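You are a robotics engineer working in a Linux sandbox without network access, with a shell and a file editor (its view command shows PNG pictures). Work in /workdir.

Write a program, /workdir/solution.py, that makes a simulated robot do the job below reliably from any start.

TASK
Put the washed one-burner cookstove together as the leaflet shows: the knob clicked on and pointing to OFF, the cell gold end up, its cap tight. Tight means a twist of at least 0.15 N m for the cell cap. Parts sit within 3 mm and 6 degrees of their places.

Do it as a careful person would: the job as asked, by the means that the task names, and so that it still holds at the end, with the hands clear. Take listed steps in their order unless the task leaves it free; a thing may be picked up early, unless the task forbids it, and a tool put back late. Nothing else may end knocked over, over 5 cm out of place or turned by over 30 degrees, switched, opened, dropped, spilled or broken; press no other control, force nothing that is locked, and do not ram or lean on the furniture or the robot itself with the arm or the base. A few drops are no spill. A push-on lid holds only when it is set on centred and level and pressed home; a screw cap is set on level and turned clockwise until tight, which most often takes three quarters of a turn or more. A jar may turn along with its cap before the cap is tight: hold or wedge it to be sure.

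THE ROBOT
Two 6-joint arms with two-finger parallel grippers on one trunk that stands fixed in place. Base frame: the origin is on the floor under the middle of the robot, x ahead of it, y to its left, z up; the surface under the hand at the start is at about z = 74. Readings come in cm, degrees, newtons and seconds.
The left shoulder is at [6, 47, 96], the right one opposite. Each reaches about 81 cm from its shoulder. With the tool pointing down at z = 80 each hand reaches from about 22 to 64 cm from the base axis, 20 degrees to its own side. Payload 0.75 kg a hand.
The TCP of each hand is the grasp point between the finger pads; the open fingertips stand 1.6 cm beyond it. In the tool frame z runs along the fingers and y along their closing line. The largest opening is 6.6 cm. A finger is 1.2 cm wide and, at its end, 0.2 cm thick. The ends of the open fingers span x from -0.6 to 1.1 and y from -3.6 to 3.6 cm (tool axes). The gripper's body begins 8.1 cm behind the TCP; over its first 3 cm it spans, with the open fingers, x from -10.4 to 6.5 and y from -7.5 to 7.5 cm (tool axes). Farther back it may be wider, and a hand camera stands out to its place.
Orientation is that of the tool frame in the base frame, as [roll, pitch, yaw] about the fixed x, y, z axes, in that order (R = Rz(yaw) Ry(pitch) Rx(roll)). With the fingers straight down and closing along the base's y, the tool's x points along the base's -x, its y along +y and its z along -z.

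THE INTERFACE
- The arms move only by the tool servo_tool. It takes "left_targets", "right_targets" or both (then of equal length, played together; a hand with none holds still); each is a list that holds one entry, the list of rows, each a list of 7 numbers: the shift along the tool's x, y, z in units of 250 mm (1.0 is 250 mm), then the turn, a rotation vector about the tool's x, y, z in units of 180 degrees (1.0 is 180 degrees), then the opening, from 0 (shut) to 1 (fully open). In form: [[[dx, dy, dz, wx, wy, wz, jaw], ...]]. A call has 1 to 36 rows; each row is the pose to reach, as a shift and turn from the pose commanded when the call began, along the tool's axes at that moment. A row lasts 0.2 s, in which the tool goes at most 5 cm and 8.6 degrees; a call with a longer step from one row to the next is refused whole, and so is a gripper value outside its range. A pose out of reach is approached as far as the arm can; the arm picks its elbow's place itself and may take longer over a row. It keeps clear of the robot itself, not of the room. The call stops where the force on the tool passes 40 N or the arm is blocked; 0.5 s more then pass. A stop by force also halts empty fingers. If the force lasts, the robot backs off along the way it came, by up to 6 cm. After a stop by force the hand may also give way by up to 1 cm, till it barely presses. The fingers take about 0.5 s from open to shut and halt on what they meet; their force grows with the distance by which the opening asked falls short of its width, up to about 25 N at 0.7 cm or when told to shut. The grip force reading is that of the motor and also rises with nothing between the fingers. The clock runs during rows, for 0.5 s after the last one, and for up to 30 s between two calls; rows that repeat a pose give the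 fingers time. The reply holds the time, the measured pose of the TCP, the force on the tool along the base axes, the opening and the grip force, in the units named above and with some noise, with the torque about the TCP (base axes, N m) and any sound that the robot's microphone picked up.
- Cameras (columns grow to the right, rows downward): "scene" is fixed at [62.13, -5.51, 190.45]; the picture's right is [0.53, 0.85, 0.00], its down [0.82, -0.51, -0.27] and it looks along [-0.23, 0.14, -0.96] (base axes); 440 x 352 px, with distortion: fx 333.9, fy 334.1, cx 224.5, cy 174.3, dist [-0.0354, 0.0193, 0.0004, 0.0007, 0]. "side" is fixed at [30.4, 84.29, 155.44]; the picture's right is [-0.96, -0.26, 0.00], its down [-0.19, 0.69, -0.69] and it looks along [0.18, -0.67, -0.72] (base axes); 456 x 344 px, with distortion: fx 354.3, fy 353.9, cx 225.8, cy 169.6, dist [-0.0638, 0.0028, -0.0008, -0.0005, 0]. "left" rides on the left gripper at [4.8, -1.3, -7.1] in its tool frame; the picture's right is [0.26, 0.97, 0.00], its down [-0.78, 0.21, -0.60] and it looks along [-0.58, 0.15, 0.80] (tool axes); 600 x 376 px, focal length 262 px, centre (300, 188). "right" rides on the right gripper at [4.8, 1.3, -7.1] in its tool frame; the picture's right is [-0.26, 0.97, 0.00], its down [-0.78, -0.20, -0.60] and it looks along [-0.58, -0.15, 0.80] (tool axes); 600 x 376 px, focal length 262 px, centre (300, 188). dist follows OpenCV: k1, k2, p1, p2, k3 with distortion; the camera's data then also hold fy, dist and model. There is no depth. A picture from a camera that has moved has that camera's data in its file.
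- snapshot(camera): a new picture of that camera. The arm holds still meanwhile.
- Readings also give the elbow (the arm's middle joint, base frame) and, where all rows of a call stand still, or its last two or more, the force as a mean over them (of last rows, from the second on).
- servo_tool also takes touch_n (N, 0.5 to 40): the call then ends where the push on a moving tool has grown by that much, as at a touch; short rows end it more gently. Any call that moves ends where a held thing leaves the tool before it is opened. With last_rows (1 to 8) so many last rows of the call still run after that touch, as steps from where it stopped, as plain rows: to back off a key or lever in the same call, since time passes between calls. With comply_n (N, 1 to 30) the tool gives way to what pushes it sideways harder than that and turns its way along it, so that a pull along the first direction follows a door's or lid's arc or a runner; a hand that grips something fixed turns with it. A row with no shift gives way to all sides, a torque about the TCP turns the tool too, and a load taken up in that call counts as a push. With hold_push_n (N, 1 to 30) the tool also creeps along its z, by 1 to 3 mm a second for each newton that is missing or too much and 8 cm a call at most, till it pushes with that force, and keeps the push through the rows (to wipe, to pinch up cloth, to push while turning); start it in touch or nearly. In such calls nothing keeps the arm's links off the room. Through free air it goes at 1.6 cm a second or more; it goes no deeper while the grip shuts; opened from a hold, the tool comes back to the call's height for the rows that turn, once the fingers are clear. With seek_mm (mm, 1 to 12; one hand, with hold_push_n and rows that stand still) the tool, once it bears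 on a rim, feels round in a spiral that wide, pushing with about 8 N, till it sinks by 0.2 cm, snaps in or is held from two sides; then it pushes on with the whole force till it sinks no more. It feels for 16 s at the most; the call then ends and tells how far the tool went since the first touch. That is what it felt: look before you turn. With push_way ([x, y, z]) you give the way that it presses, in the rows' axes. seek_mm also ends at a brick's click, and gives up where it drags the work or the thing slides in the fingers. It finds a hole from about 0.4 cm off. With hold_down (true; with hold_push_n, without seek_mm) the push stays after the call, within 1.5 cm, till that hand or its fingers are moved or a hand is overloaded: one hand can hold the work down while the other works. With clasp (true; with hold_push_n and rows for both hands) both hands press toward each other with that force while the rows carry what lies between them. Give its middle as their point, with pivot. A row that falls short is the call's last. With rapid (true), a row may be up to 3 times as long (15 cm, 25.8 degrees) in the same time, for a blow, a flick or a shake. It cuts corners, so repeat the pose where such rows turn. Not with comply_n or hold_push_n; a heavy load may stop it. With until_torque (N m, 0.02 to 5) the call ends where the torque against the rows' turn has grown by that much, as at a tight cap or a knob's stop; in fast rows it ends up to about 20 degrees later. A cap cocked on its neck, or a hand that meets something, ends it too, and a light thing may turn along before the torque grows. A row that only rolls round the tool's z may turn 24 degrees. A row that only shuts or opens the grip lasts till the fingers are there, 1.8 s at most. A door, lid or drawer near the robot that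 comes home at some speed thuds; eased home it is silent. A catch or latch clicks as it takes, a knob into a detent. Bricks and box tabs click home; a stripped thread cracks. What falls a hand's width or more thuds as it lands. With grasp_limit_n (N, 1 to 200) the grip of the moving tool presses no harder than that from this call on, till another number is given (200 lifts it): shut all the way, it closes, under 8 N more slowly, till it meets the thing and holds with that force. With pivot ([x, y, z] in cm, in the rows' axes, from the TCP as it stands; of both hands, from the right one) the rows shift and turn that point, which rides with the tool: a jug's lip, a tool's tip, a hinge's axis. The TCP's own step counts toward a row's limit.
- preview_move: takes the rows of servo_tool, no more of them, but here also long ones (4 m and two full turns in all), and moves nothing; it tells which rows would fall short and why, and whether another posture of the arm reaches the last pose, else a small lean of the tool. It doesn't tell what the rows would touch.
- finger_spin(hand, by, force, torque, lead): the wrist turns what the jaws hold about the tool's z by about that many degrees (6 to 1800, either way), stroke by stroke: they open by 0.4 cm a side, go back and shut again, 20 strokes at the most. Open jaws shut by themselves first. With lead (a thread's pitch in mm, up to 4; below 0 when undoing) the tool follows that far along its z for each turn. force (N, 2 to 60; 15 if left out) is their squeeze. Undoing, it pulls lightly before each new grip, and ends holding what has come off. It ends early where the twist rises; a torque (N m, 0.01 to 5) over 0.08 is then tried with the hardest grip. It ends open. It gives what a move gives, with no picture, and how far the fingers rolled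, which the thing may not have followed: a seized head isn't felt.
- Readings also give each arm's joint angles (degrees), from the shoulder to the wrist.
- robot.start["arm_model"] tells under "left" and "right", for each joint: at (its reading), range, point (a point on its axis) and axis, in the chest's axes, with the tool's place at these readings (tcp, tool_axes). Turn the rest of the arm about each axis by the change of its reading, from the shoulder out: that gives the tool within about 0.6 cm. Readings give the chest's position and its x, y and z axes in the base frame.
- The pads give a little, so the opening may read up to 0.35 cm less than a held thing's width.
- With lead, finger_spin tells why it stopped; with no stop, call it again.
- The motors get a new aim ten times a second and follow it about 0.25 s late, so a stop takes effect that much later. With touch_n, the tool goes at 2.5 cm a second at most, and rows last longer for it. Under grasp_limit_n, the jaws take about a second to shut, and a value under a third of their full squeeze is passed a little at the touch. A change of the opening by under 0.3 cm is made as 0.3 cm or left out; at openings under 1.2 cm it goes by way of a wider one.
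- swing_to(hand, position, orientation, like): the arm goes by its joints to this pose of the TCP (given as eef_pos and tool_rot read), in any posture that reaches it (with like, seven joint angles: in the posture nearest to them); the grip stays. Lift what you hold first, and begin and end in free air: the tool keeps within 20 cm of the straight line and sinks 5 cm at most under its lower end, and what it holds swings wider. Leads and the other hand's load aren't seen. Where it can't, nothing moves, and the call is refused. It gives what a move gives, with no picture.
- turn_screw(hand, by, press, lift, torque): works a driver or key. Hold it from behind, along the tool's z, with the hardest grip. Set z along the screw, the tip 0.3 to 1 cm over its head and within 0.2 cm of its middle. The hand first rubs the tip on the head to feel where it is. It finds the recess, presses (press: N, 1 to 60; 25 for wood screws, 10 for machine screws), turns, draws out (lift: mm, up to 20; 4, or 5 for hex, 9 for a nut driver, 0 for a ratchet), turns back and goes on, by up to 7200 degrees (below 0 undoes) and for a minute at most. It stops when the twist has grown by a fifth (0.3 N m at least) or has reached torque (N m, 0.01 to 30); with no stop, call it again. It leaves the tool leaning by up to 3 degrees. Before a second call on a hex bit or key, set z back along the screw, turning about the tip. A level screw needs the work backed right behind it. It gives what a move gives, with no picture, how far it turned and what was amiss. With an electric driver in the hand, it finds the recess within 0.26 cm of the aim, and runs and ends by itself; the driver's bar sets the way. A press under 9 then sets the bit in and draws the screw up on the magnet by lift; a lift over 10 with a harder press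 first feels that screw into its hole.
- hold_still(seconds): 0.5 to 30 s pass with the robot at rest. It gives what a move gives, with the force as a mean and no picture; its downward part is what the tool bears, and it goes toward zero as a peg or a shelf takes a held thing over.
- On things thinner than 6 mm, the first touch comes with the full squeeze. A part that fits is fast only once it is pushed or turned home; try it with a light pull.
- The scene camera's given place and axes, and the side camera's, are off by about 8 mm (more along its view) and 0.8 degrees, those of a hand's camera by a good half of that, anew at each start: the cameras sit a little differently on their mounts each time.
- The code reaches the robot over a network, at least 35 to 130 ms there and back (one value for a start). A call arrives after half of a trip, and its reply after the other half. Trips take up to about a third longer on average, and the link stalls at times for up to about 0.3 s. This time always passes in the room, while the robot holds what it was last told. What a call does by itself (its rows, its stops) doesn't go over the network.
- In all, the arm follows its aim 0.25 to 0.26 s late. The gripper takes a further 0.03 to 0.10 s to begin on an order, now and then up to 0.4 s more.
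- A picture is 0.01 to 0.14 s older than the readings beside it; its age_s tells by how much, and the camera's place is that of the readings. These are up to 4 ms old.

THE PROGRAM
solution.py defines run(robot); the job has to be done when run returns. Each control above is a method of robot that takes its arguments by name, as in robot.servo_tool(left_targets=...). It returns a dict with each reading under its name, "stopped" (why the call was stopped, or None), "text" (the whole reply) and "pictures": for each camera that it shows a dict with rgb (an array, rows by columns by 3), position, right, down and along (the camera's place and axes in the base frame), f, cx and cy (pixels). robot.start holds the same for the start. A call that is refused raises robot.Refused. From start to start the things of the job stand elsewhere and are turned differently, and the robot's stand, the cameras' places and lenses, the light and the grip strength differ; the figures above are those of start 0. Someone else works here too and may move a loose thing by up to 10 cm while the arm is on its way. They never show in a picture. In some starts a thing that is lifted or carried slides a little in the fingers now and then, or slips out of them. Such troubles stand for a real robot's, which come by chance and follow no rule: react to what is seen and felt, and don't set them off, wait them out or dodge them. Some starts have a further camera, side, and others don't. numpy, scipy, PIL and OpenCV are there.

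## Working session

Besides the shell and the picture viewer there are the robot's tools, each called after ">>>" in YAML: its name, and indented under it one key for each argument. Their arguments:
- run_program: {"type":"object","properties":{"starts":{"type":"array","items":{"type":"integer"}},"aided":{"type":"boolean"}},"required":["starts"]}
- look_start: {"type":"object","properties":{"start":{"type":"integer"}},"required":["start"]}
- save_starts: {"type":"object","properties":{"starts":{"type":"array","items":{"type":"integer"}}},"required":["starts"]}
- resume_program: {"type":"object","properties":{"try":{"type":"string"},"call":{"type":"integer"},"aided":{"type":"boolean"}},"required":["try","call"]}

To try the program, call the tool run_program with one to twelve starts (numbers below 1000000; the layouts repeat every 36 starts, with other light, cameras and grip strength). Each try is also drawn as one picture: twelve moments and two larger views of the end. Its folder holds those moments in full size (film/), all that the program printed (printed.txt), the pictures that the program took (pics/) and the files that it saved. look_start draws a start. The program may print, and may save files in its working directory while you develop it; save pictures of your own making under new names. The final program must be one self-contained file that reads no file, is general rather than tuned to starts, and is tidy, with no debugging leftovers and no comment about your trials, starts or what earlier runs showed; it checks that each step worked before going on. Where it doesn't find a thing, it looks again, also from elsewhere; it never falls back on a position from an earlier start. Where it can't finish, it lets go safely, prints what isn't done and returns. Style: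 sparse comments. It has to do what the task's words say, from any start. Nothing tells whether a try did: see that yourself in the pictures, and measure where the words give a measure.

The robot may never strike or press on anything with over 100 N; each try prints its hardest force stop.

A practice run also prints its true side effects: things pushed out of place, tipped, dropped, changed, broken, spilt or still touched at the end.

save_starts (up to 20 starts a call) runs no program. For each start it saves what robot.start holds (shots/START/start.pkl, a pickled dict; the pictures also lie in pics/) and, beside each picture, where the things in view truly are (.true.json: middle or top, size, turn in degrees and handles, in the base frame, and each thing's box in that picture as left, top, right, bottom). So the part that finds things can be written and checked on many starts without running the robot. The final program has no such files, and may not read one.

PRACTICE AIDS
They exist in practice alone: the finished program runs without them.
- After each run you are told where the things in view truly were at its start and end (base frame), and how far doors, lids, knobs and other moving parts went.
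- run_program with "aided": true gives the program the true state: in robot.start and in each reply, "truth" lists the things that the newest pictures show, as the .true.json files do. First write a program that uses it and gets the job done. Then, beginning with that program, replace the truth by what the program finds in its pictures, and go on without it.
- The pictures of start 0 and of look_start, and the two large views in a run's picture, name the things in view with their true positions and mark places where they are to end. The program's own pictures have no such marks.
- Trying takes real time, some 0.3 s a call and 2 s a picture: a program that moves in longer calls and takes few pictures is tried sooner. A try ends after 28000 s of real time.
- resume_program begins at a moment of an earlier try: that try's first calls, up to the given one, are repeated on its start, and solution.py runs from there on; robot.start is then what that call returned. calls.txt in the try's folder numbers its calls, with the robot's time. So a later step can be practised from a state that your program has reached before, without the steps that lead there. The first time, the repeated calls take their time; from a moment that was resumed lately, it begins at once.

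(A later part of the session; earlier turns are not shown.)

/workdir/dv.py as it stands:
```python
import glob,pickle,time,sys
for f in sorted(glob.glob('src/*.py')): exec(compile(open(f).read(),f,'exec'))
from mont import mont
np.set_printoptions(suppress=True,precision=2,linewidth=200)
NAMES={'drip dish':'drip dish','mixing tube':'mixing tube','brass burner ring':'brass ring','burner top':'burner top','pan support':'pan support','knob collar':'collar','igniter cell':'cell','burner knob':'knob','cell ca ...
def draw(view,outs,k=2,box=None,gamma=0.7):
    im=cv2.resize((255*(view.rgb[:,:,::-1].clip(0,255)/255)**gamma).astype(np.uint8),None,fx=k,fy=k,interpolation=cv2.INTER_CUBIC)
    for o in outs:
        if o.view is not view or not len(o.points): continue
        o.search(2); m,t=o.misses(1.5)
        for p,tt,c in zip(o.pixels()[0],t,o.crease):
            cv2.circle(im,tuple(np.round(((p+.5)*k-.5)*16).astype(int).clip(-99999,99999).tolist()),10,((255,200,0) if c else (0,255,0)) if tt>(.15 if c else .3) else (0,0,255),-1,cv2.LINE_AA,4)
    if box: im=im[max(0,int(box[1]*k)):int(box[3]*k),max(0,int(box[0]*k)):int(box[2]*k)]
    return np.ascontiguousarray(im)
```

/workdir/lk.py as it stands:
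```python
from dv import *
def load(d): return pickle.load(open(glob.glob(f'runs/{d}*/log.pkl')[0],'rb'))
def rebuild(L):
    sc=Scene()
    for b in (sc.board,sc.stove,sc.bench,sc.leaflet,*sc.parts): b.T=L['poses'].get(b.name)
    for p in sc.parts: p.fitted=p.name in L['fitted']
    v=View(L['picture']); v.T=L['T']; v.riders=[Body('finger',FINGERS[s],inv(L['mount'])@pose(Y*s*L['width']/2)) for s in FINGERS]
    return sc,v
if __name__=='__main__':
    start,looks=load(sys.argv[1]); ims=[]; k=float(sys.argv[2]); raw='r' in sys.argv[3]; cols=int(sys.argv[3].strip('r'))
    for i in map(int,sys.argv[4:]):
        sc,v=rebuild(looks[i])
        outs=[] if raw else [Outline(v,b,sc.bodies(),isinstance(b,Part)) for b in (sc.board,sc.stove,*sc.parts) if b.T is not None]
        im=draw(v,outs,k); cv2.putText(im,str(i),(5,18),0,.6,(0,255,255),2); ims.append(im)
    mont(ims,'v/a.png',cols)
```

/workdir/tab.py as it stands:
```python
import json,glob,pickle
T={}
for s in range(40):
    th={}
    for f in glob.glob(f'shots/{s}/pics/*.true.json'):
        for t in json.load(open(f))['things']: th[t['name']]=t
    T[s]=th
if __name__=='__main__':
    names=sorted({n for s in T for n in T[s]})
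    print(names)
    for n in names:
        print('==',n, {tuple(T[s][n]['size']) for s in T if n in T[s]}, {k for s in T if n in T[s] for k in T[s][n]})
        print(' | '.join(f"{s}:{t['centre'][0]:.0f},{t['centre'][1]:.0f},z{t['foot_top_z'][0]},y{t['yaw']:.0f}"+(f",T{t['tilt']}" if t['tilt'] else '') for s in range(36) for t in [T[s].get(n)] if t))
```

>>> run_program:
  starts: [74,75,82,87,85,80,41,67,69,70,64,63]
  aided: true

```text
start 74: the program ran to its end; ended at 63 s after 48 calls; force stops 0; side effects: none; picture: runs/024_start74/film.png
truly, at the start (base frame, cm): drip dish middle [57.0, -21.5, 76.0], turned -90.0 degrees; mixing tube middle [39.0, 22.5, 78.1], turned -90.0 degrees; brass burner ring middle [43.6, 43.0, 76.2], turned -155.0 degrees; burner top middle [32.4, 44.5, 75.1], turned -148.0 degrees; pan support middle [55.5, 29.0, 78.7], turned -90.0 degrees; knob collar middle [43.5, -17.0, 76.3], turned -90.0 degrees; igniter cell middle [34.4, -31.8, 77.7], turned -164.0 degrees; burner knob middle [41.7, -25.1, 76.6], turned -97.0 degrees; cell cap middle [39.4, -39.3, 75.9], turned -96.0 degrees; one-burner stove body middle [51.2, 1.8, 79.9], turned -90.0 degrees; burner parts board middle [50.0, 3.0, 75.7], turned -90.0 degrees
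truly, at the end (base frame, cm): drip dish middle [57.0, -21.5, 76.0], turned -90.0 degrees; mixing tube middle [39.0, 22.5, 78.1], turned -90.0 degrees; brass burner ring middle [43.6, 43.0, 76.2], turned -155.0 degrees; burner top middle [32.4, 44.5, 75.1], turned -148.0 degrees; pan support middle [55.5, 29.0, 78.7], turned -90.0 degrees; knob collar middle [43.5, -17.0, 76.3], turned -90.0 degrees; igniter cell middle [34.4, -31.8, 77.7], turned -164.0 degrees; burner knob middle [41.7, -25.1, 76.6], turned -97.0 degrees; cell cap middle [39.4, -39.3, 75.9], turned -96.0 degrees

start 75: the program ran to its end; ended at 64 s after 48 calls; force stops 0; side effects: none; picture: runs/024_start75/film.png
truly, at the start (base frame, cm): drip dish middle [58.2, -28.9, 76.0], turned 137.0 degrees; mixing tube middle [28.7, 23.1, 78.1], turned -107.0 degrees; brass burner ring middle [42.5, 38.7, 76.2], turned 153.0 degrees; burner top middle [27.3, 37.6, 75.1], turned 24.0 degrees; pan support middle [50.5, 24.0, 78.7], turned -90.0 degrees; knob collar middle [38.5, -22.0, 76.3], turned -90.0 degrees; igniter cell middle [48.5, -44.3, 76.5], turned 179.0 degrees; burner knob middle [36.7, -33.3, 76.6], turned 41.0 degrees; cell cap middle [40.2, -44.3, 75.9], turned 96.0 degrees; one-burner stove body middle [46.2, -3.2, 79.9], turned -90.0 degrees; burner parts board middle [45.0, -2.0, 75.7], turned -90.0 degrees
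truly, at the end (base frame, cm): drip dish middle [58.2, -28.9, 76.0], turned 137.0 degrees; mixing tube middle [28.7, 23.1, 78.1], turned -107.0 degrees; brass burner ring middle [42.5, 38.7, 76.2], turned 153.0 degrees; burner top middle [27.3, 37.6, 75.1], turned 24.0 degrees; pan support middle [50.5, 24.0, 78.7], turned -90.0 degrees; knob collar middle [38.5, -22.0, 76.3], turned -90.0 degrees; igniter cell middle [48.5, -44.3, 76.5], turned 179.0 degrees; burner knob middle [36.7, -33.3, 76.6], turned 41.0 degrees; cell cap middle [40.2, -44.3, 75.9], turned 96.0 degrees

start 82: the program ran to its end; ended at 66 s after 48 calls; force stops 0; side effects: none; picture: runs/024_start82/film.png
truly, at the start (base frame, cm): drip dish middle [52.0, -26.5, 76.0], turned -90.0 degrees; mixing tube middle [30.9, 19.5, 78.1], turned -90.0 degrees; brass burner ring middle [42.6, 40.3, 75.7], turned -71.0 degrees; burner top middle [28.1, 40.1, 75.1], turned 156.0 degrees; pan support middle [50.5, 24.0, 78.7], turned -90.0 degrees; knob collar middle [38.5, -22.0, 76.3], turned -90.0 degrees; igniter cell middle [31.4, -39.0, 77.7], turned 123.0 degrees; burner knob middle [49.5, -37.6, 76.6], turned -19.0 degrees; cell cap middle [36.6, -32.2, 76.4], turned -169.0 degrees; one-burner stove body middle [46.2, -3.3, 79.9], turned -90.0 degrees; burner parts board middle [45.0, -2.0, 75.7], turned -90.0 degrees
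truly, at the end (base frame, cm): drip dish middle [52.0, -26.5, 76.0], turned -90.0 degrees; mixing tube middle [30.9, 19.5, 78.1], turned -90.0 degrees; brass burner ring middle [42.6, 40.3, 75.7], turned -71.0 degrees; burner top middle [28.1, 40.1, 75.1], turned 156.0 degrees; pan support middle [50.5, 24.0, 78.7], turned -90.0 degrees; knob collar middle [38.5, -22.0, 76.3], turned -90.0 degrees; igniter cell middle [31.4, -39.0, 77.7], turned 123.0 degrees; burner knob middle [49.5, -37.6, 76.6], turned -19.0 degrees; cell cap middle [36.6, -32.2, 76.4], turned -169.0 degrees

start 87: the program ran to its end; ended at 63 s after 48 calls; force stops 0; side effects: none; picture: runs/024_start87/film.png
truly, at the start (base frame, cm): drip dish middle [63.0, -26.6, 76.0], turned -140.0 degrees; mixing tube middle [47.1, 45.6, 76.9], turned -9.0 degrees; brass burner ring middle [32.6, 38.5, 75.8], turned 12.0 degrees; burner top middle [32.3, 10.9, 75.1], turned 10.0 degrees; pan support middle [55.5, 29.0, 78.7], turned -90.0 degrees; knob collar middle [43.5, -17.0, 76.3], turned -90.0 degrees; igniter cell middle [32.2, -28.1, 76.5], turned -28.0 degrees; burner knob middle [42.9, -23.6, 76.6], turned 44.0 degrees; cell cap middle [48.0, -37.4, 76.4], turned 119.0 degrees; one-burner stove body middle [51.2, 1.8, 79.9], turned -90.0 degrees; burner parts board middle [50.0, 3.0, 75.7], turned -90.0 degrees
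truly, at the end (base frame, cm): drip dish middle [63.0, -26.6, 76.0], turned -140.0 degrees; mixing tube middle [47.1, 45.6, 76.9], turned -9.0 degrees; brass burner ring middle [32.6, 38.5, 75.8], turned 12.0 degrees; burner top middle [32.3, 10.9, 75.1], turned 10.0 degrees; pan support middle [55.5, 29.0, 78.7], turned -90.0 degrees; knob collar middle [43.5, -17.0, 76.3], turned -90.0 degrees; igniter cell middle [32.2, -28.1, 76.5], turned -28.0 degrees; burner knob middle [42.9, -23.6, 76.6], turned 44.0 degrees; cell cap middle [48.0, -37.4, 76.4], turned 119.0 degrees

start 85: the program ran to its end; ended at 64 s after 48 calls; force stops 0; side effects: none; picture: runs/024_start85/film.png
truly, at the start (base frame, cm): drip dish middle [64.0, -33.9, 76.0], turned -88.0 degrees; mixing tube middle [51.3, 33.6, 78.1], turned 16.0 degrees; brass burner ring middle [39.0, 21.5, 76.2], turned -90.0 degrees; burner top middle [36.8, 31.6, 76.1], turned 6.0 degrees; pan support middle [55.5, 19.0, 78.7], turned -90.0 degrees; knob collar middle [43.5, -27.0, 76.3], turned -90.0 degrees; igniter cell middle [43.1, -43.1, 77.7], turned -176.0 degrees; burner knob middle [32.1, -23.4, 76.0], turned -110.0 degrees; cell cap middle [44.4, -49.3, 75.9], turned -23.0 degrees; one-burner stove body middle [51.2, -8.3, 79.9], turned -90.0 degrees; burner parts board middle [50.0, -7.0, 75.7], turned -90.0 degrees
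truly, at the end (base frame, cm): drip dish middle [64.0, -33.9, 76.0], turned -88.0 degrees; mixing tube middle [51.3, 33.6, 78.1], turned 16.0 degrees; brass burner ring middle [39.0, 21.5, 76.2], turned -90.0 degrees; burner top middle [36.8, 31.6, 76.1], turned 6.0 degrees; pan support middle [55.5, 19.0, 78.7], turned -90.0 degrees; knob collar middle [43.5, -27.0, 76.3], turned -90.0 degrees; igniter cell middle [43.1, -43.1, 77.7], turned -176.0 degrees; burner knob middle [32.1, -23.4, 76.0], turned -110.0 degrees; cell cap middle [44.4, -49.3, 75.9], turned -23.0 degrees

start 80: the program ran to its end; ended at 63 s after 48 calls; force stops 0; side effects: none; picture: runs/024_start80/film.png
truly, at the start (base frame, cm): drip dish middle [56.6, -27.7, 76.0], turned -95.0 degrees; mixing tube middle [29.2, 15.3, 78.1], turned 177.0 degrees; brass burner ring middle [30.4, 28.5, 76.2], turned -32.0 degrees; burner top middle [32.4, 41.1, 74.9], turned -132.0 degrees; pan support middle [50.5, 28.6, 78.7], turned 110.0 degrees; knob collar middle [38.5, -22.0, 76.3], turned -90.0 degrees; igniter cell middle [28.8, -18.8, 77.7], turned -53.0 degrees; burner knob middle [50.1, -44.3, 76.1], turned -12.0 degrees; cell cap middle [39.6, -33.0, 76.4], turned -166.0 degrees; one-burner stove body middle [46.2, -3.2, 79.9], turned -90.0 degrees; burner parts board middle [45.0, -2.0, 75.7], turned -90.0 degrees
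truly, at the end (base frame, cm): drip dish middle [56.6, -27.7, 76.0], turned -95.0 degrees; mixing tube middle [29.2, 15.3, 78.1], turned 177.0 degrees; brass burner ring middle [30.4, 28.5, 76.2], turned -32.0 degrees; burner top middle [32.4, 41.1, 74.9], turned -132.0 degrees; pan support middle [50.5, 28.6, 78.7], turned 110.0 degrees; knob collar middle [38.5, -22.0, 76.3], turned -90.0 degrees; igniter cell middle [28.8, -18.8, 77.7], turned -53.0 degrees; burner knob middle [50.1, -44.3, 76.1], turned -12.0 degrees; cell cap middle [39.6, -33.0, 76.4], turned -166.0 degrees

start 41: the program ran to its end; ended at 64 s after 48 calls; force stops 0; side effects: none; picture: runs/024_start41/film.png
truly, at the start (base frame, cm): drip dish middle [56.2, -29.2, 76.0], turned 72.0 degrees; mixing tube middle [34.0, 22.5, 78.1], turned -90.0 degrees; brass burner ring middle [31.0, 33.5, 76.2], turned 95.0 degrees; burner top middle [30.3, 44.9, 75.6], turned 44.0 degrees; pan support middle [49.5, 32.6, 78.7], turned 86.0 degrees; knob collar middle [38.5, -17.0, 76.3], turned -90.0 degrees; igniter cell middle [30.3, -19.4, 77.7], turned -70.0 degrees; burner knob middle [29.0, -26.5, 76.6], turned -175.0 degrees; cell cap middle [32.0, -40.0, 75.8], turned -98.0 degrees; one-burner stove body middle [46.2, 1.8, 79.9], turned -90.0 degrees; burner parts board middle [45.0, 3.0, 75.7], turned -90.0 degrees
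truly, at the end (base frame, cm): drip dish middle [56.2, -29.2, 76.0], turned 72.0 degrees; mixing tube middle [34.0, 22.5, 78.1], turned -90.0 degrees; brass burner ring middle [31.0, 33.5, 76.2], turned 95.0 degrees; burner top middle [30.3, 44.9, 75.6], turned 44.0 degrees; pan support middle [49.5, 32.6, 78.7], turned 86.0 degrees; knob collar middle [38.5, -17.0, 76.3], turned -90.0 degrees; igniter cell middle [30.3, -19.4, 77.7], turned -70.0 degrees; burner knob middle [29.0, -26.5, 76.6], turned -175.0 degrees; cell cap middle [32.0, -40.0, 75.8], turned -98.0 degrees; roti box handle middle [42.5, -79.5, 76.1], turned -90.0 degrees

start 67: the program ran to its end; ended at 66 s after 48 calls; force stops 0; side effects: none; picture: runs/024_start67/film.png
truly, at the start (base frame, cm): drip dish middle [57.0, -21.5, 76.0], turned -90.0 degrees; mixing tube middle [35.0, 23.7, 78.1], turned -1.0 degrees; brass burner ring middle [47.0, 45.5, 75.7], turned -15.0 degrees; burner top middle [35.1, 34.3, 76.1], turned -20.0 degrees; pan support middle [55.5, 29.0, 78.7], turned -90.0 degrees; knob collar middle [43.5, -17.0, 76.3], turned -90.0 degrees; igniter cell middle [41.4, -29.5, 77.7], turned 5.0 degrees; burner knob middle [50.0, -35.1, 76.6], turned 152.0 degrees; cell cap middle [42.6, -39.5, 75.8], turned 111.0 degrees; one-burner stove body middle [51.2, 1.8, 79.9], turned -90.0 degrees; burner parts board middle [50.0, 3.0, 75.7], turned -90.0 degrees
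truly, at the end (base frame, cm): drip dish middle [57.0, -21.5, 76.0], turned -90.0 degrees; mixing tube middle [35.0, 23.7, 78.1], turned -1.0 degrees; brass burner ring middle [47.0, 45.5, 75.7], turned -15.0 degrees; burner top middle [35.1, 34.3, 76.1], turned -20.0 degrees; pan support middle [55.5, 29.0, 78.7], turned -90.0 degrees; knob collar middle [43.5, -17.0, 76.3], turned -90.0 degrees; igniter cell middle [41.4, -29.5, 77.7], turned 5.0 degrees; burner knob middle [50.0, -35.1, 76.6], turned 152.0 degrees; cell cap middle [42.6, -39.5, 75.8], turned 111.0 degrees

start 69: the program ran to its end; ended at 64 s after 48 calls; force stops 0; side effects: none; picture: runs/024_start69/film.png
truly, at the start (base frame, cm): drip dish middle [63.6, -13.6, 76.0], turned -112.0 degrees; mixing tube middle [44.0, 32.5, 78.1], turned -90.0 degrees; brass burner ring middle [49.8, 54.9, 75.8], turned 106.0 degrees; burner top middle [42.0, 52.9, 76.1], turned -12.0 degrees; pan support middle [60.5, 39.0, 78.7], turned -90.0 degrees; knob collar middle [48.5, -7.0, 76.3], turned -90.0 degrees; igniter cell middle [48.4, -21.4, 77.7], turned -55.0 degrees; burner knob middle [37.2, -8.6, 76.1], turned -72.0 degrees; cell cap middle [41.4, -29.5, 75.8], turned 14.0 degrees; one-burner stove body middle [56.2, 11.7, 79.9], turned -90.0 degrees; burner parts board middle [55.0, 13.0, 75.7], turned -90.0 degrees
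truly, at the end (base frame, cm): drip dish middle [63.6, -13.6, 76.0], turned -112.0 degrees; mixing tube middle [44.0, 32.5, 78.1], turned -90.0 degrees; brass burner ring middle [49.8, 54.9, 75.8], turned 106.0 degrees; burner top middle [42.0, 52.9, 76.1], turned -12.0 degrees; pan support middle [60.5, 39.0, 78.7], turned -90.0 degrees; knob collar middle [48.5, -7.0, 76.3], turned -90.0 degrees; igniter cell middle [48.4, -21.4, 77.7], turned -55.0 degrees; burner knob middle [37.2, -8.6, 76.1], turned -72.0 degrees; cell cap middle [41.4, -29.5, 75.8], turned 14.0 degrees; roti box handle middle [52.5, -69.5, 76.1], turned -90.0 degrees

start 70: the program ran to its end; ended at 66 s after 48 calls; force stops 0; side effects: none; picture: runs/024_start70/film.png
truly, at the start (base frame, cm): drip dish middle [59.7, -36.5, 76.0], turned -176.0 degrees; mixing tube middle [38.2, 27.6, 78.1], turned -49.0 degrees; brass burner ring middle [43.2, 41.4, 75.2], turned -176.0 degrees; burner top middle [32.3, 10.2, 75.1], turned 36.0 degrees; pan support middle [55.5, 24.0, 78.7], turned -90.0 degrees; knob collar middle [43.5, -22.0, 76.3], turned -90.0 degrees; igniter cell middle [47.4, -29.8, 77.7], turned -149.0 degrees; burner knob middle [40.3, -36.1, 76.6], turned 64.0 degrees; cell cap middle [34.8, -23.0, 76.4], turned -169.0 degrees; one-burner stove body middle [51.2, -3.3, 79.9], turned -90.0 degrees; burner parts board middle [50.0, -2.0, 75.7], turned -90.0 degrees
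truly, at the end (base frame, cm): drip dish middle [59.7, -36.5, 76.0], turned -176.0 degrees; mixing tube middle [38.2, 27.6, 78.1], turned -49.0 degrees; brass burner ring middle [43.2, 41.4, 75.2], turned -176.0 degrees; burner top middle [32.3, 10.2, 75.1], turned 36.0 degrees; pan support middle [55.5, 24.0, 78.7], turned -90.0 degrees; knob collar middle [43.5, -22.0, 76.3], turned -90.0 degrees; igniter cell middle [47.4, -29.8, 77.7], turned -149.0 degrees; burner knob middle [40.3, -36.1, 76.6], turned 64.0 degrees; cell cap middle [34.8, -23.0, 76.4], turned -169.0 degrees

start 64: the program ran to its end; ended at 65 s after 48 calls; force stops 0; side effects: none; picture: runs/024_start64/film.png
truly, at the start (base frame, cm): drip dish middle [56.0, -19.7, 76.0], turned 63.0 degrees; mixing tube middle [28.9, 28.3, 78.1], turned -20.0 degrees; brass burner ring middle [29.9, 40.1, 76.2], turned 89.0 degrees; burner top middle [37.1, 50.3, 75.1], turned -3.0 degrees; pan support middle [50.5, 34.0, 78.7], turned -90.0 degrees; knob collar middle [38.5, -12.0, 76.3], turned -90.0 degrees; igniter cell middle [31.3, -36.0, 75.3], turned -5.0 degrees; burner knob middle [28.9, -15.9, 76.6], turned 46.0 degrees; cell cap middle [47.0, -34.8, 75.8], turned 28.0 degrees; one-burner stove body middle [46.2, 6.8, 79.9], turned -90.0 degrees; burner parts board middle [45.0, 8.0, 75.7], turned -90.0 degrees
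truly, at the end (base frame, cm): drip dish middle [56.0, -19.7, 76.0], turned 63.0 degrees; mixing tube middle [28.9, 28.3, 78.1], turned -20.0 degrees; brass burner ring middle [29.9, 40.1, 76.2], turned 89.0 degrees; burner top middle [37.1, 50.3, 75.1], turned -3.0 degrees; pan support middle [50.5, 34.0, 78.7], turned -90.0 degrees; knob collar middle [38.5, -12.0, 76.3], turned -90.0 degrees; igniter cell middle [31.3, -36.0, 75.3], turned -5.0 degrees; burner knob middle [28.9, -15.9, 76.6], turned 46.0 degrees; cell cap middle [47.0, -34.8, 75.8], turned 28.0 degrees; roti box handle middle [42.5, -74.5, 76.1], turned -90.0 degrees; one-burner stove body middle [46.2, 6.8, 79.9], turned -90.0 degrees; ghee pot middle [50.5, -77.5, 76.1], turned -90.0 degrees

start 63: the program ran to its end; ended at 64 s after 48 calls; force stops 0; side effects: none; picture: runs/024_start63/film.png
truly, at the start (base frame, cm): drip dish middle [55.7, -22.8, 76.0], turned -171.0 degrees; mixing tube middle [34.0, 22.5, 78.1], turned -90.0 degrees; brass burner ring middle [36.1, 35.9, 76.2], turned 39.0 degrees; burner top middle [28.8, 46.4, 74.9], turned 53.0 degrees; pan support middle [50.5, 29.0, 78.7], turned -90.0 degrees; knob collar middle [38.5, -17.0, 76.3], turned -90.0 degrees; igniter cell middle [28.7, -1.1, 77.7], turned 96.0 degrees; burner knob middle [30.0, -22.6, 76.6], turned 4.0 degrees; cell cap middle [46.0, -37.9, 76.4], turned 162.0 degrees; one-burner stove body middle [46.2, 1.8, 79.9], turned -90.0 degrees; burner parts board middle [45.0, 3.0, 75.7], turned -90.0 degrees
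truly, at the end (base frame, cm): drip dish middle [55.7, -22.8, 76.0], turned -171.0 degrees; mixing tube middle [34.0, 22.5, 78.1], turned -90.0 degrees; brass burner ring middle [36.1, 35.9, 76.2], turned 39.0 degrees; burner top middle [28.8, 46.4, 74.9], turned 53.0 degrees; pan support middle [50.5, 29.0, 78.7], turned -90.0 degrees; knob collar middle [38.5, -17.0, 76.3], turned -90.0 degrees; igniter cell middle [28.7, -1.1, 77.7], turned 96.0 degrees; burner knob middle [30.0, -22.6, 76.6], turned 4.0 degrees; cell cap middle [46.0, -37.9, 76.4], turned 162.0 degrees
```

```bash
cd /workdir; export OMP_NUM_THREADS=1 OPENBLAS_NUM_THREADS=1; time python3 sv.py 024; grep -h "look #" runs/024*/log.txt | sed 's/.*cam \([0-9.]*\).*/\1/' | sort -n | head -20 | tr '\n' ' '
```

```text
024_start41  dish 89/63 tube 91/28 ring 84/ 0  top 81/59 port 89/20 llar 86/ 0 knob 89/36 cell 71/25 cap 72/56 14s
024_start63  dish 91/50 tube 85/27 ring 74/ 0  top 63/56 port 84/15 llar 86/ 0 knob 88/35 cell 71/22 cap 73/62 19s
024_start64  dish 91/38 tube 70/32 ring 79/29  top 79/58 port 84/13 llar 83/ 0 knob 85/38 cell 73/34 cap 62/58 29s
024_start67  dish 95/53 tube 80/34 ring 83/18  top 93/59 port 89/31 llar 88/ 0 knob 85/41 cell 78/26 cap 68/74 17s
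024_start69  dish 90/47 tube 89/30 ring 87/24  top 78/58 port 90/33 llar 86/ 0 knob 81/40 cell 84/25 cap 73/66 21s
024_start70  dish 87/47 tube 89/31 ring 71/30  top 81/71 port 85/24 llar 88/ 0 knob 86/46 cell 80/25 cap 79/68 17s
024_start74  dish 91/33 tube 88/29 ring 82/ 0  top 73/60 port 88/16 llar 85/ 0 knob 90/37 cell 77/23 cap 73/62 15s
024_start75  dish 89/19 tube 78/34 ring 83/26  top 79/57 port 92/30 llar 84/ 0 knob 90/41 cell 85/23 cap 77/67 18s
024_start80  dish 86/38 tube 73/32 ring 80/ 0  top 72/64 port 85/13 llar 84/ 0 knob 71/37 cell 82/27 cap 72/59 12s
024_start82  dish 92/31 tube 79/32 ring 82/23  top 66/62 port 87/16 llar 82/ 0 knob 80/36 cell 74/21 cap 74/65 18s
024_start85  dish 88/44 tube 76/31 ring 87/26  top 93/54 port 90/45 llar 89/ 0 knob 73/41 cell 78/25 cap 71/67 21s
024_start87  dish 85/42 tube 76/26 ring 78/22  top 69/53 port 80/21 llar 82/ 0 knob 89/35 cell 78/21 cap 68/66 19s
0.47 0.50 0.55 0.56 0.57 0.62 0.62 0.62 0.63 0.63 0.63 0.63 0.64 0.64 0.64 0.64 0.65 0.66 0.66 0.66 real	1m56.739s
user	3m38.866s
sys	0m0.523s
```

```bash
cd /workdir; cat lz.py; grep -h -E "look #|check_seat|settle" runs/022_start5/log.txt | tail -32 | cut -c1-250
```

```text
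from lk import *
start,looks=load(sys.argv[1]); ims=[]; raw='r' in sys.argv[2]; cols=int(sys.argv[2].strip('r'))
for a in sys.argv[3:]:
    i,name=a.split(':'); sc,v=rebuild(looks[int(i)]); p=[p for p in sc.parts if name in p.name][0]
    c=v.project(p.middle()); r=v.f*(max(p.radius,p.height/2)*1.35+.3)/carry(inv(v.T),p.middle())[2]
    outs=[] if raw else [Outline(v,b,sc.bodies(),isinstance(b,Part)) for b in (sc.board,sc.stove,*sc.parts) if b.T is not None]
    im=draw(v,outs,round(250/r),list(np.r_[c-r,c+r]),.6); cv2.putText(im,a,(5,18),0,.6,(0,255,255),2); ims.append(im)
mont(ims,'v/a.png',cols)
 181  293.0 look #38 right q [61. 54. 43.  3. 65.  6.] cam 0.79 [ 0.02  0.   -0.02 -0.05 -0.02  0.02] collar seat [ 0.05 -0.07  1.16] tilt [-0.2  0.1] | true [36.2, 9.4, 83.9] T1 y-52.0 err [-0.01 -0.02 -0.07]
 193  308.2 look #39 right q [61. 50. 49.  3. 64.  7.] cam 0.79 [ 0.03 -0.05 -0.17 -0.11  0.03  0.09]
 193  308.2 check_seat 0.76 fitted True collar seat [0.14 0.17 0.  ] tilt [0. 0.] | true [36.2, 9.6, 82.6] T0 y-51.0 err [0.09 0.03 0.06]
 196  314.4   look #40 right q [ 49.   4. 141. -27.  26.  77.] cam 0.83 [-0.14 -0.26  0.14 -0.14  0.3  -0.08]
 196  314.4   settle 0.08 knob seat [35.96 -7.09 -8.03] tilt [0. 0.] yaw -85.4 | true [33.1, -30.9, 76.6] T0 y-175.0 err [-4.12  4.4   0.09]
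 201  321.2   look #41 right q [ 43.  -0. 118.  10.  71.  39.] cam 0.88 [ 0.02 -0.01 -0.1   0.09 -0.13 -0.12]
 204  325.8   look #42 right q [ 43.  -4. 123.  -3.  71. -26.] cam 0.85 [-0.03  0.    0.05 -0.21 -0.08  0.15]
 207  332.4   look #43 right q [ 35.   5. 140. -22.  22.  60.] cam 0.89 [ 0.08 -0.14  0.07 -0.25 -0.04 -0.03]
 207  332.4   settle 0.78 knob seat [40.44 -2.95 -8.11] tilt [ 0. -0.] yaw -85.2 | true [33.1, -30.9, 76.6] T0 y-175.0 err [-0.03 -0.02  0.01]
 213  340.5 look #44 right q [ 35.   9. 139. -26.  20.  61.] cam 0.86 [ 0.01 -0.1   0.04 -0.17  0.01 -0.12] knob seat [40.48 -3.02 -5.88] tilt [-0.3 -0.3] yaw -85.0 | true [33.1, -30.9, 78.8] T0 y-175.0 err [-0.08 -0.06  0.04]
 216  348.8 look #45 right q [ 58.  59.  28.  14.  78. -29.] cam 0.81 [ 0.    0.06 -0.16 -0.07  0.02  0.05] knob seat [-0.38 -0.05  2.31] tilt [0.  0.4] yaw 0.5 | true [36.1, 9.9, 87.0] T1 y-89.0 err [-0.02 -0.04  0.03]
 218  350.8 look #46 right q [ 57.  58.  32.  14.  76. -29.] cam 0.84 [ 0.    0.02 -0.   -0.02  0.09 -0.08] knob seat [ 0.04 -0.03  1.72] tilt [ 0.1 -0.3] yaw 0.2 | true [36.1, 9.5, 86.4] T0 y-89.0 err [ 0.02 -0.03  0.04]
 226  362.5 look #47 right q [ 57.  53.  37.  14.  75. -30.] cam 0.86 [-0.02  0.01 -0.07 -0.08 -0.06  0.04]
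 226  362.5 check_seat 0.85 fitted True knob seat [0.01 0.05 0.  ] tilt [0. 0.] yaw -1.4 | true [36.2, 9.5, 84.7] T0 y-91.0 err [-0.   -0.03  0.02]
 230  372.7   look #48 left q [-51.  29.  80.  -3.  69.  38.] cam 0.86 [ 0.01  0.03  0.   -0.02  0.15 -0.27]
 242  393.2   look #49 right q [ 47.  16. 114.   4.  51.   3.] cam 0.87 [ 0.1  -0.03 -0.06 -0.25 -0.06 -0.2 ]
 242  393.2   settle 0.72 cell seat [ -5.82 -14.84  -4.16] tilt [ 0. -0.] | true [30.3, -19.4, 77.7] T0 y-70.0 err [-0.04  0.    0.04]
 249  402.9 look #50 right q [ 47.  17. 113.   3.  52.   3.] cam 0.92 [ 0.05 -0.01 -0.02 -0.04 -0.02 -0.  ] cell seat [ -5.69 -14.74  -0.99] tilt [ 0.3 -0.1] | true [30.4, -19.3, 80.9] T0 y-70.0 err [-0.   -0.02  0.01]
 252  407.6 look #51 right q [53. 38. 64.  3. 81. -2.] cam 0.90 [-0.08 -0.03 -0.1  -0.14 -0.12  0.19] cell seat [-0.36 -0.27  4.9 ] tilt [-0.7  0.3] | true [35.9, -4.7, 86.8] T1 y-59.0 err [-0.12 -0.14  0.  ]
 254  409.7 look #52 right q [53. 39. 64.  3. 79. -2.] cam 0.90 [ 0.   -0.05  0.    0.   -0.01 -0.07] cell seat [-0.04 -0.08  4.21] tilt [-0.1  0.2] | true [36.2, -4.6, 86.1] T1 y-59.0 err [-0.1  -0.1   0.01]
 267  428.5 look #53 right q [53. 39. 65.  3. 77. -1.] cam 0.85 [-0.02 -0.08 -0.08  0.    0.07  0.05]
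 267  428.5 check_seat 0.85 fitted True cell seat [-0.02 -0.01  0.  ] tilt [0. 0.] | true [36.3, -4.4, 81.9] T0 y-60.0 err [-0.16 -0.25  0.  ]
 270  434.2   look #54 right q [  0.  13. 130.  24.  48. -29.] cam 0.84 [ 0.29 -0.01  0.15  0.12 -0.45 -0.36]
 270  434.2   settle 0.54 cap seat [ -3.99 -35.05  -8.38] tilt [17.8 -3. ] | true [32.0, -40.0, 75.8] T19 y-98.0 err [-0.   -0.04 -0.06]
 278  445.1 look #55 right q [  2.  14. 133.  26.  42. -30.] cam 0.85 [ 0.18 -0.01  0.11  0.05 -0.29 -0.18] cap seat [ -3.88 -35.16  -5.98] tilt [17.4 -3.7] | true [32.1, -40.1, 78.1] T18 y-98.0 err [-0.01 -0.04  0.05]
 281  451.9 look #56 right q [54. 49. 48.  2. 95. -2.] cam 0.90 [-0.01 -0.13 -0.1  -0.26  0.14  0.2 ] cap seat [-0.36 -0.4   2.31] tilt [-2.5  1.6] | true [35.9, -4.9, 86.3] T4 y-55.0 err [-0.07 -0.14  0.19]
 283  454.0 look #57 right q [54. 48. 51.  3. 90. -1.] cam 0.88 [-0.   -0.07 -0.01 -0.06  0.07  0.02] cap seat [-0.15  0.14  1.76] tilt [-0.3  0.6] | true [36.1, -4.3, 85.8] T2 y-55.0 err [-0.07 -0.27  0.14]
 292  466.3 look #58 right q [53. 47. 47.  3. 94. -2.] cam 0.86 [ 0.02 -0.06 -0.09  0.13  0.25 -0.05]
 292  466.3 check_seat 0.68 fitted True cap seat [0.03 0.02 0.  ] tilt [0. 0.] | true [36.2, -4.5, 84.2] T0 y-55.0 err [-0.02 -0.16 -0.02]
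 295  474.4   look #59 right q [  53.   37.   67.    4.   76. -162.] cam 0.76 [ 0.05 -0.05 -0.07  0.3   0.06 -0.24]
 323  518.4   look #60 right q [  53.   38.   67.    4.   77. -161.] cam 0.75 [ 0.04 -0.06 -0.14  0.03  0.04 -0.19]
 349  560.5   look #61 right q [  53.   37.   68.    4.   76. -161.] cam 0.73 [ 0.03 -0.06 -0.14  0.    0.1  -0.24]
```

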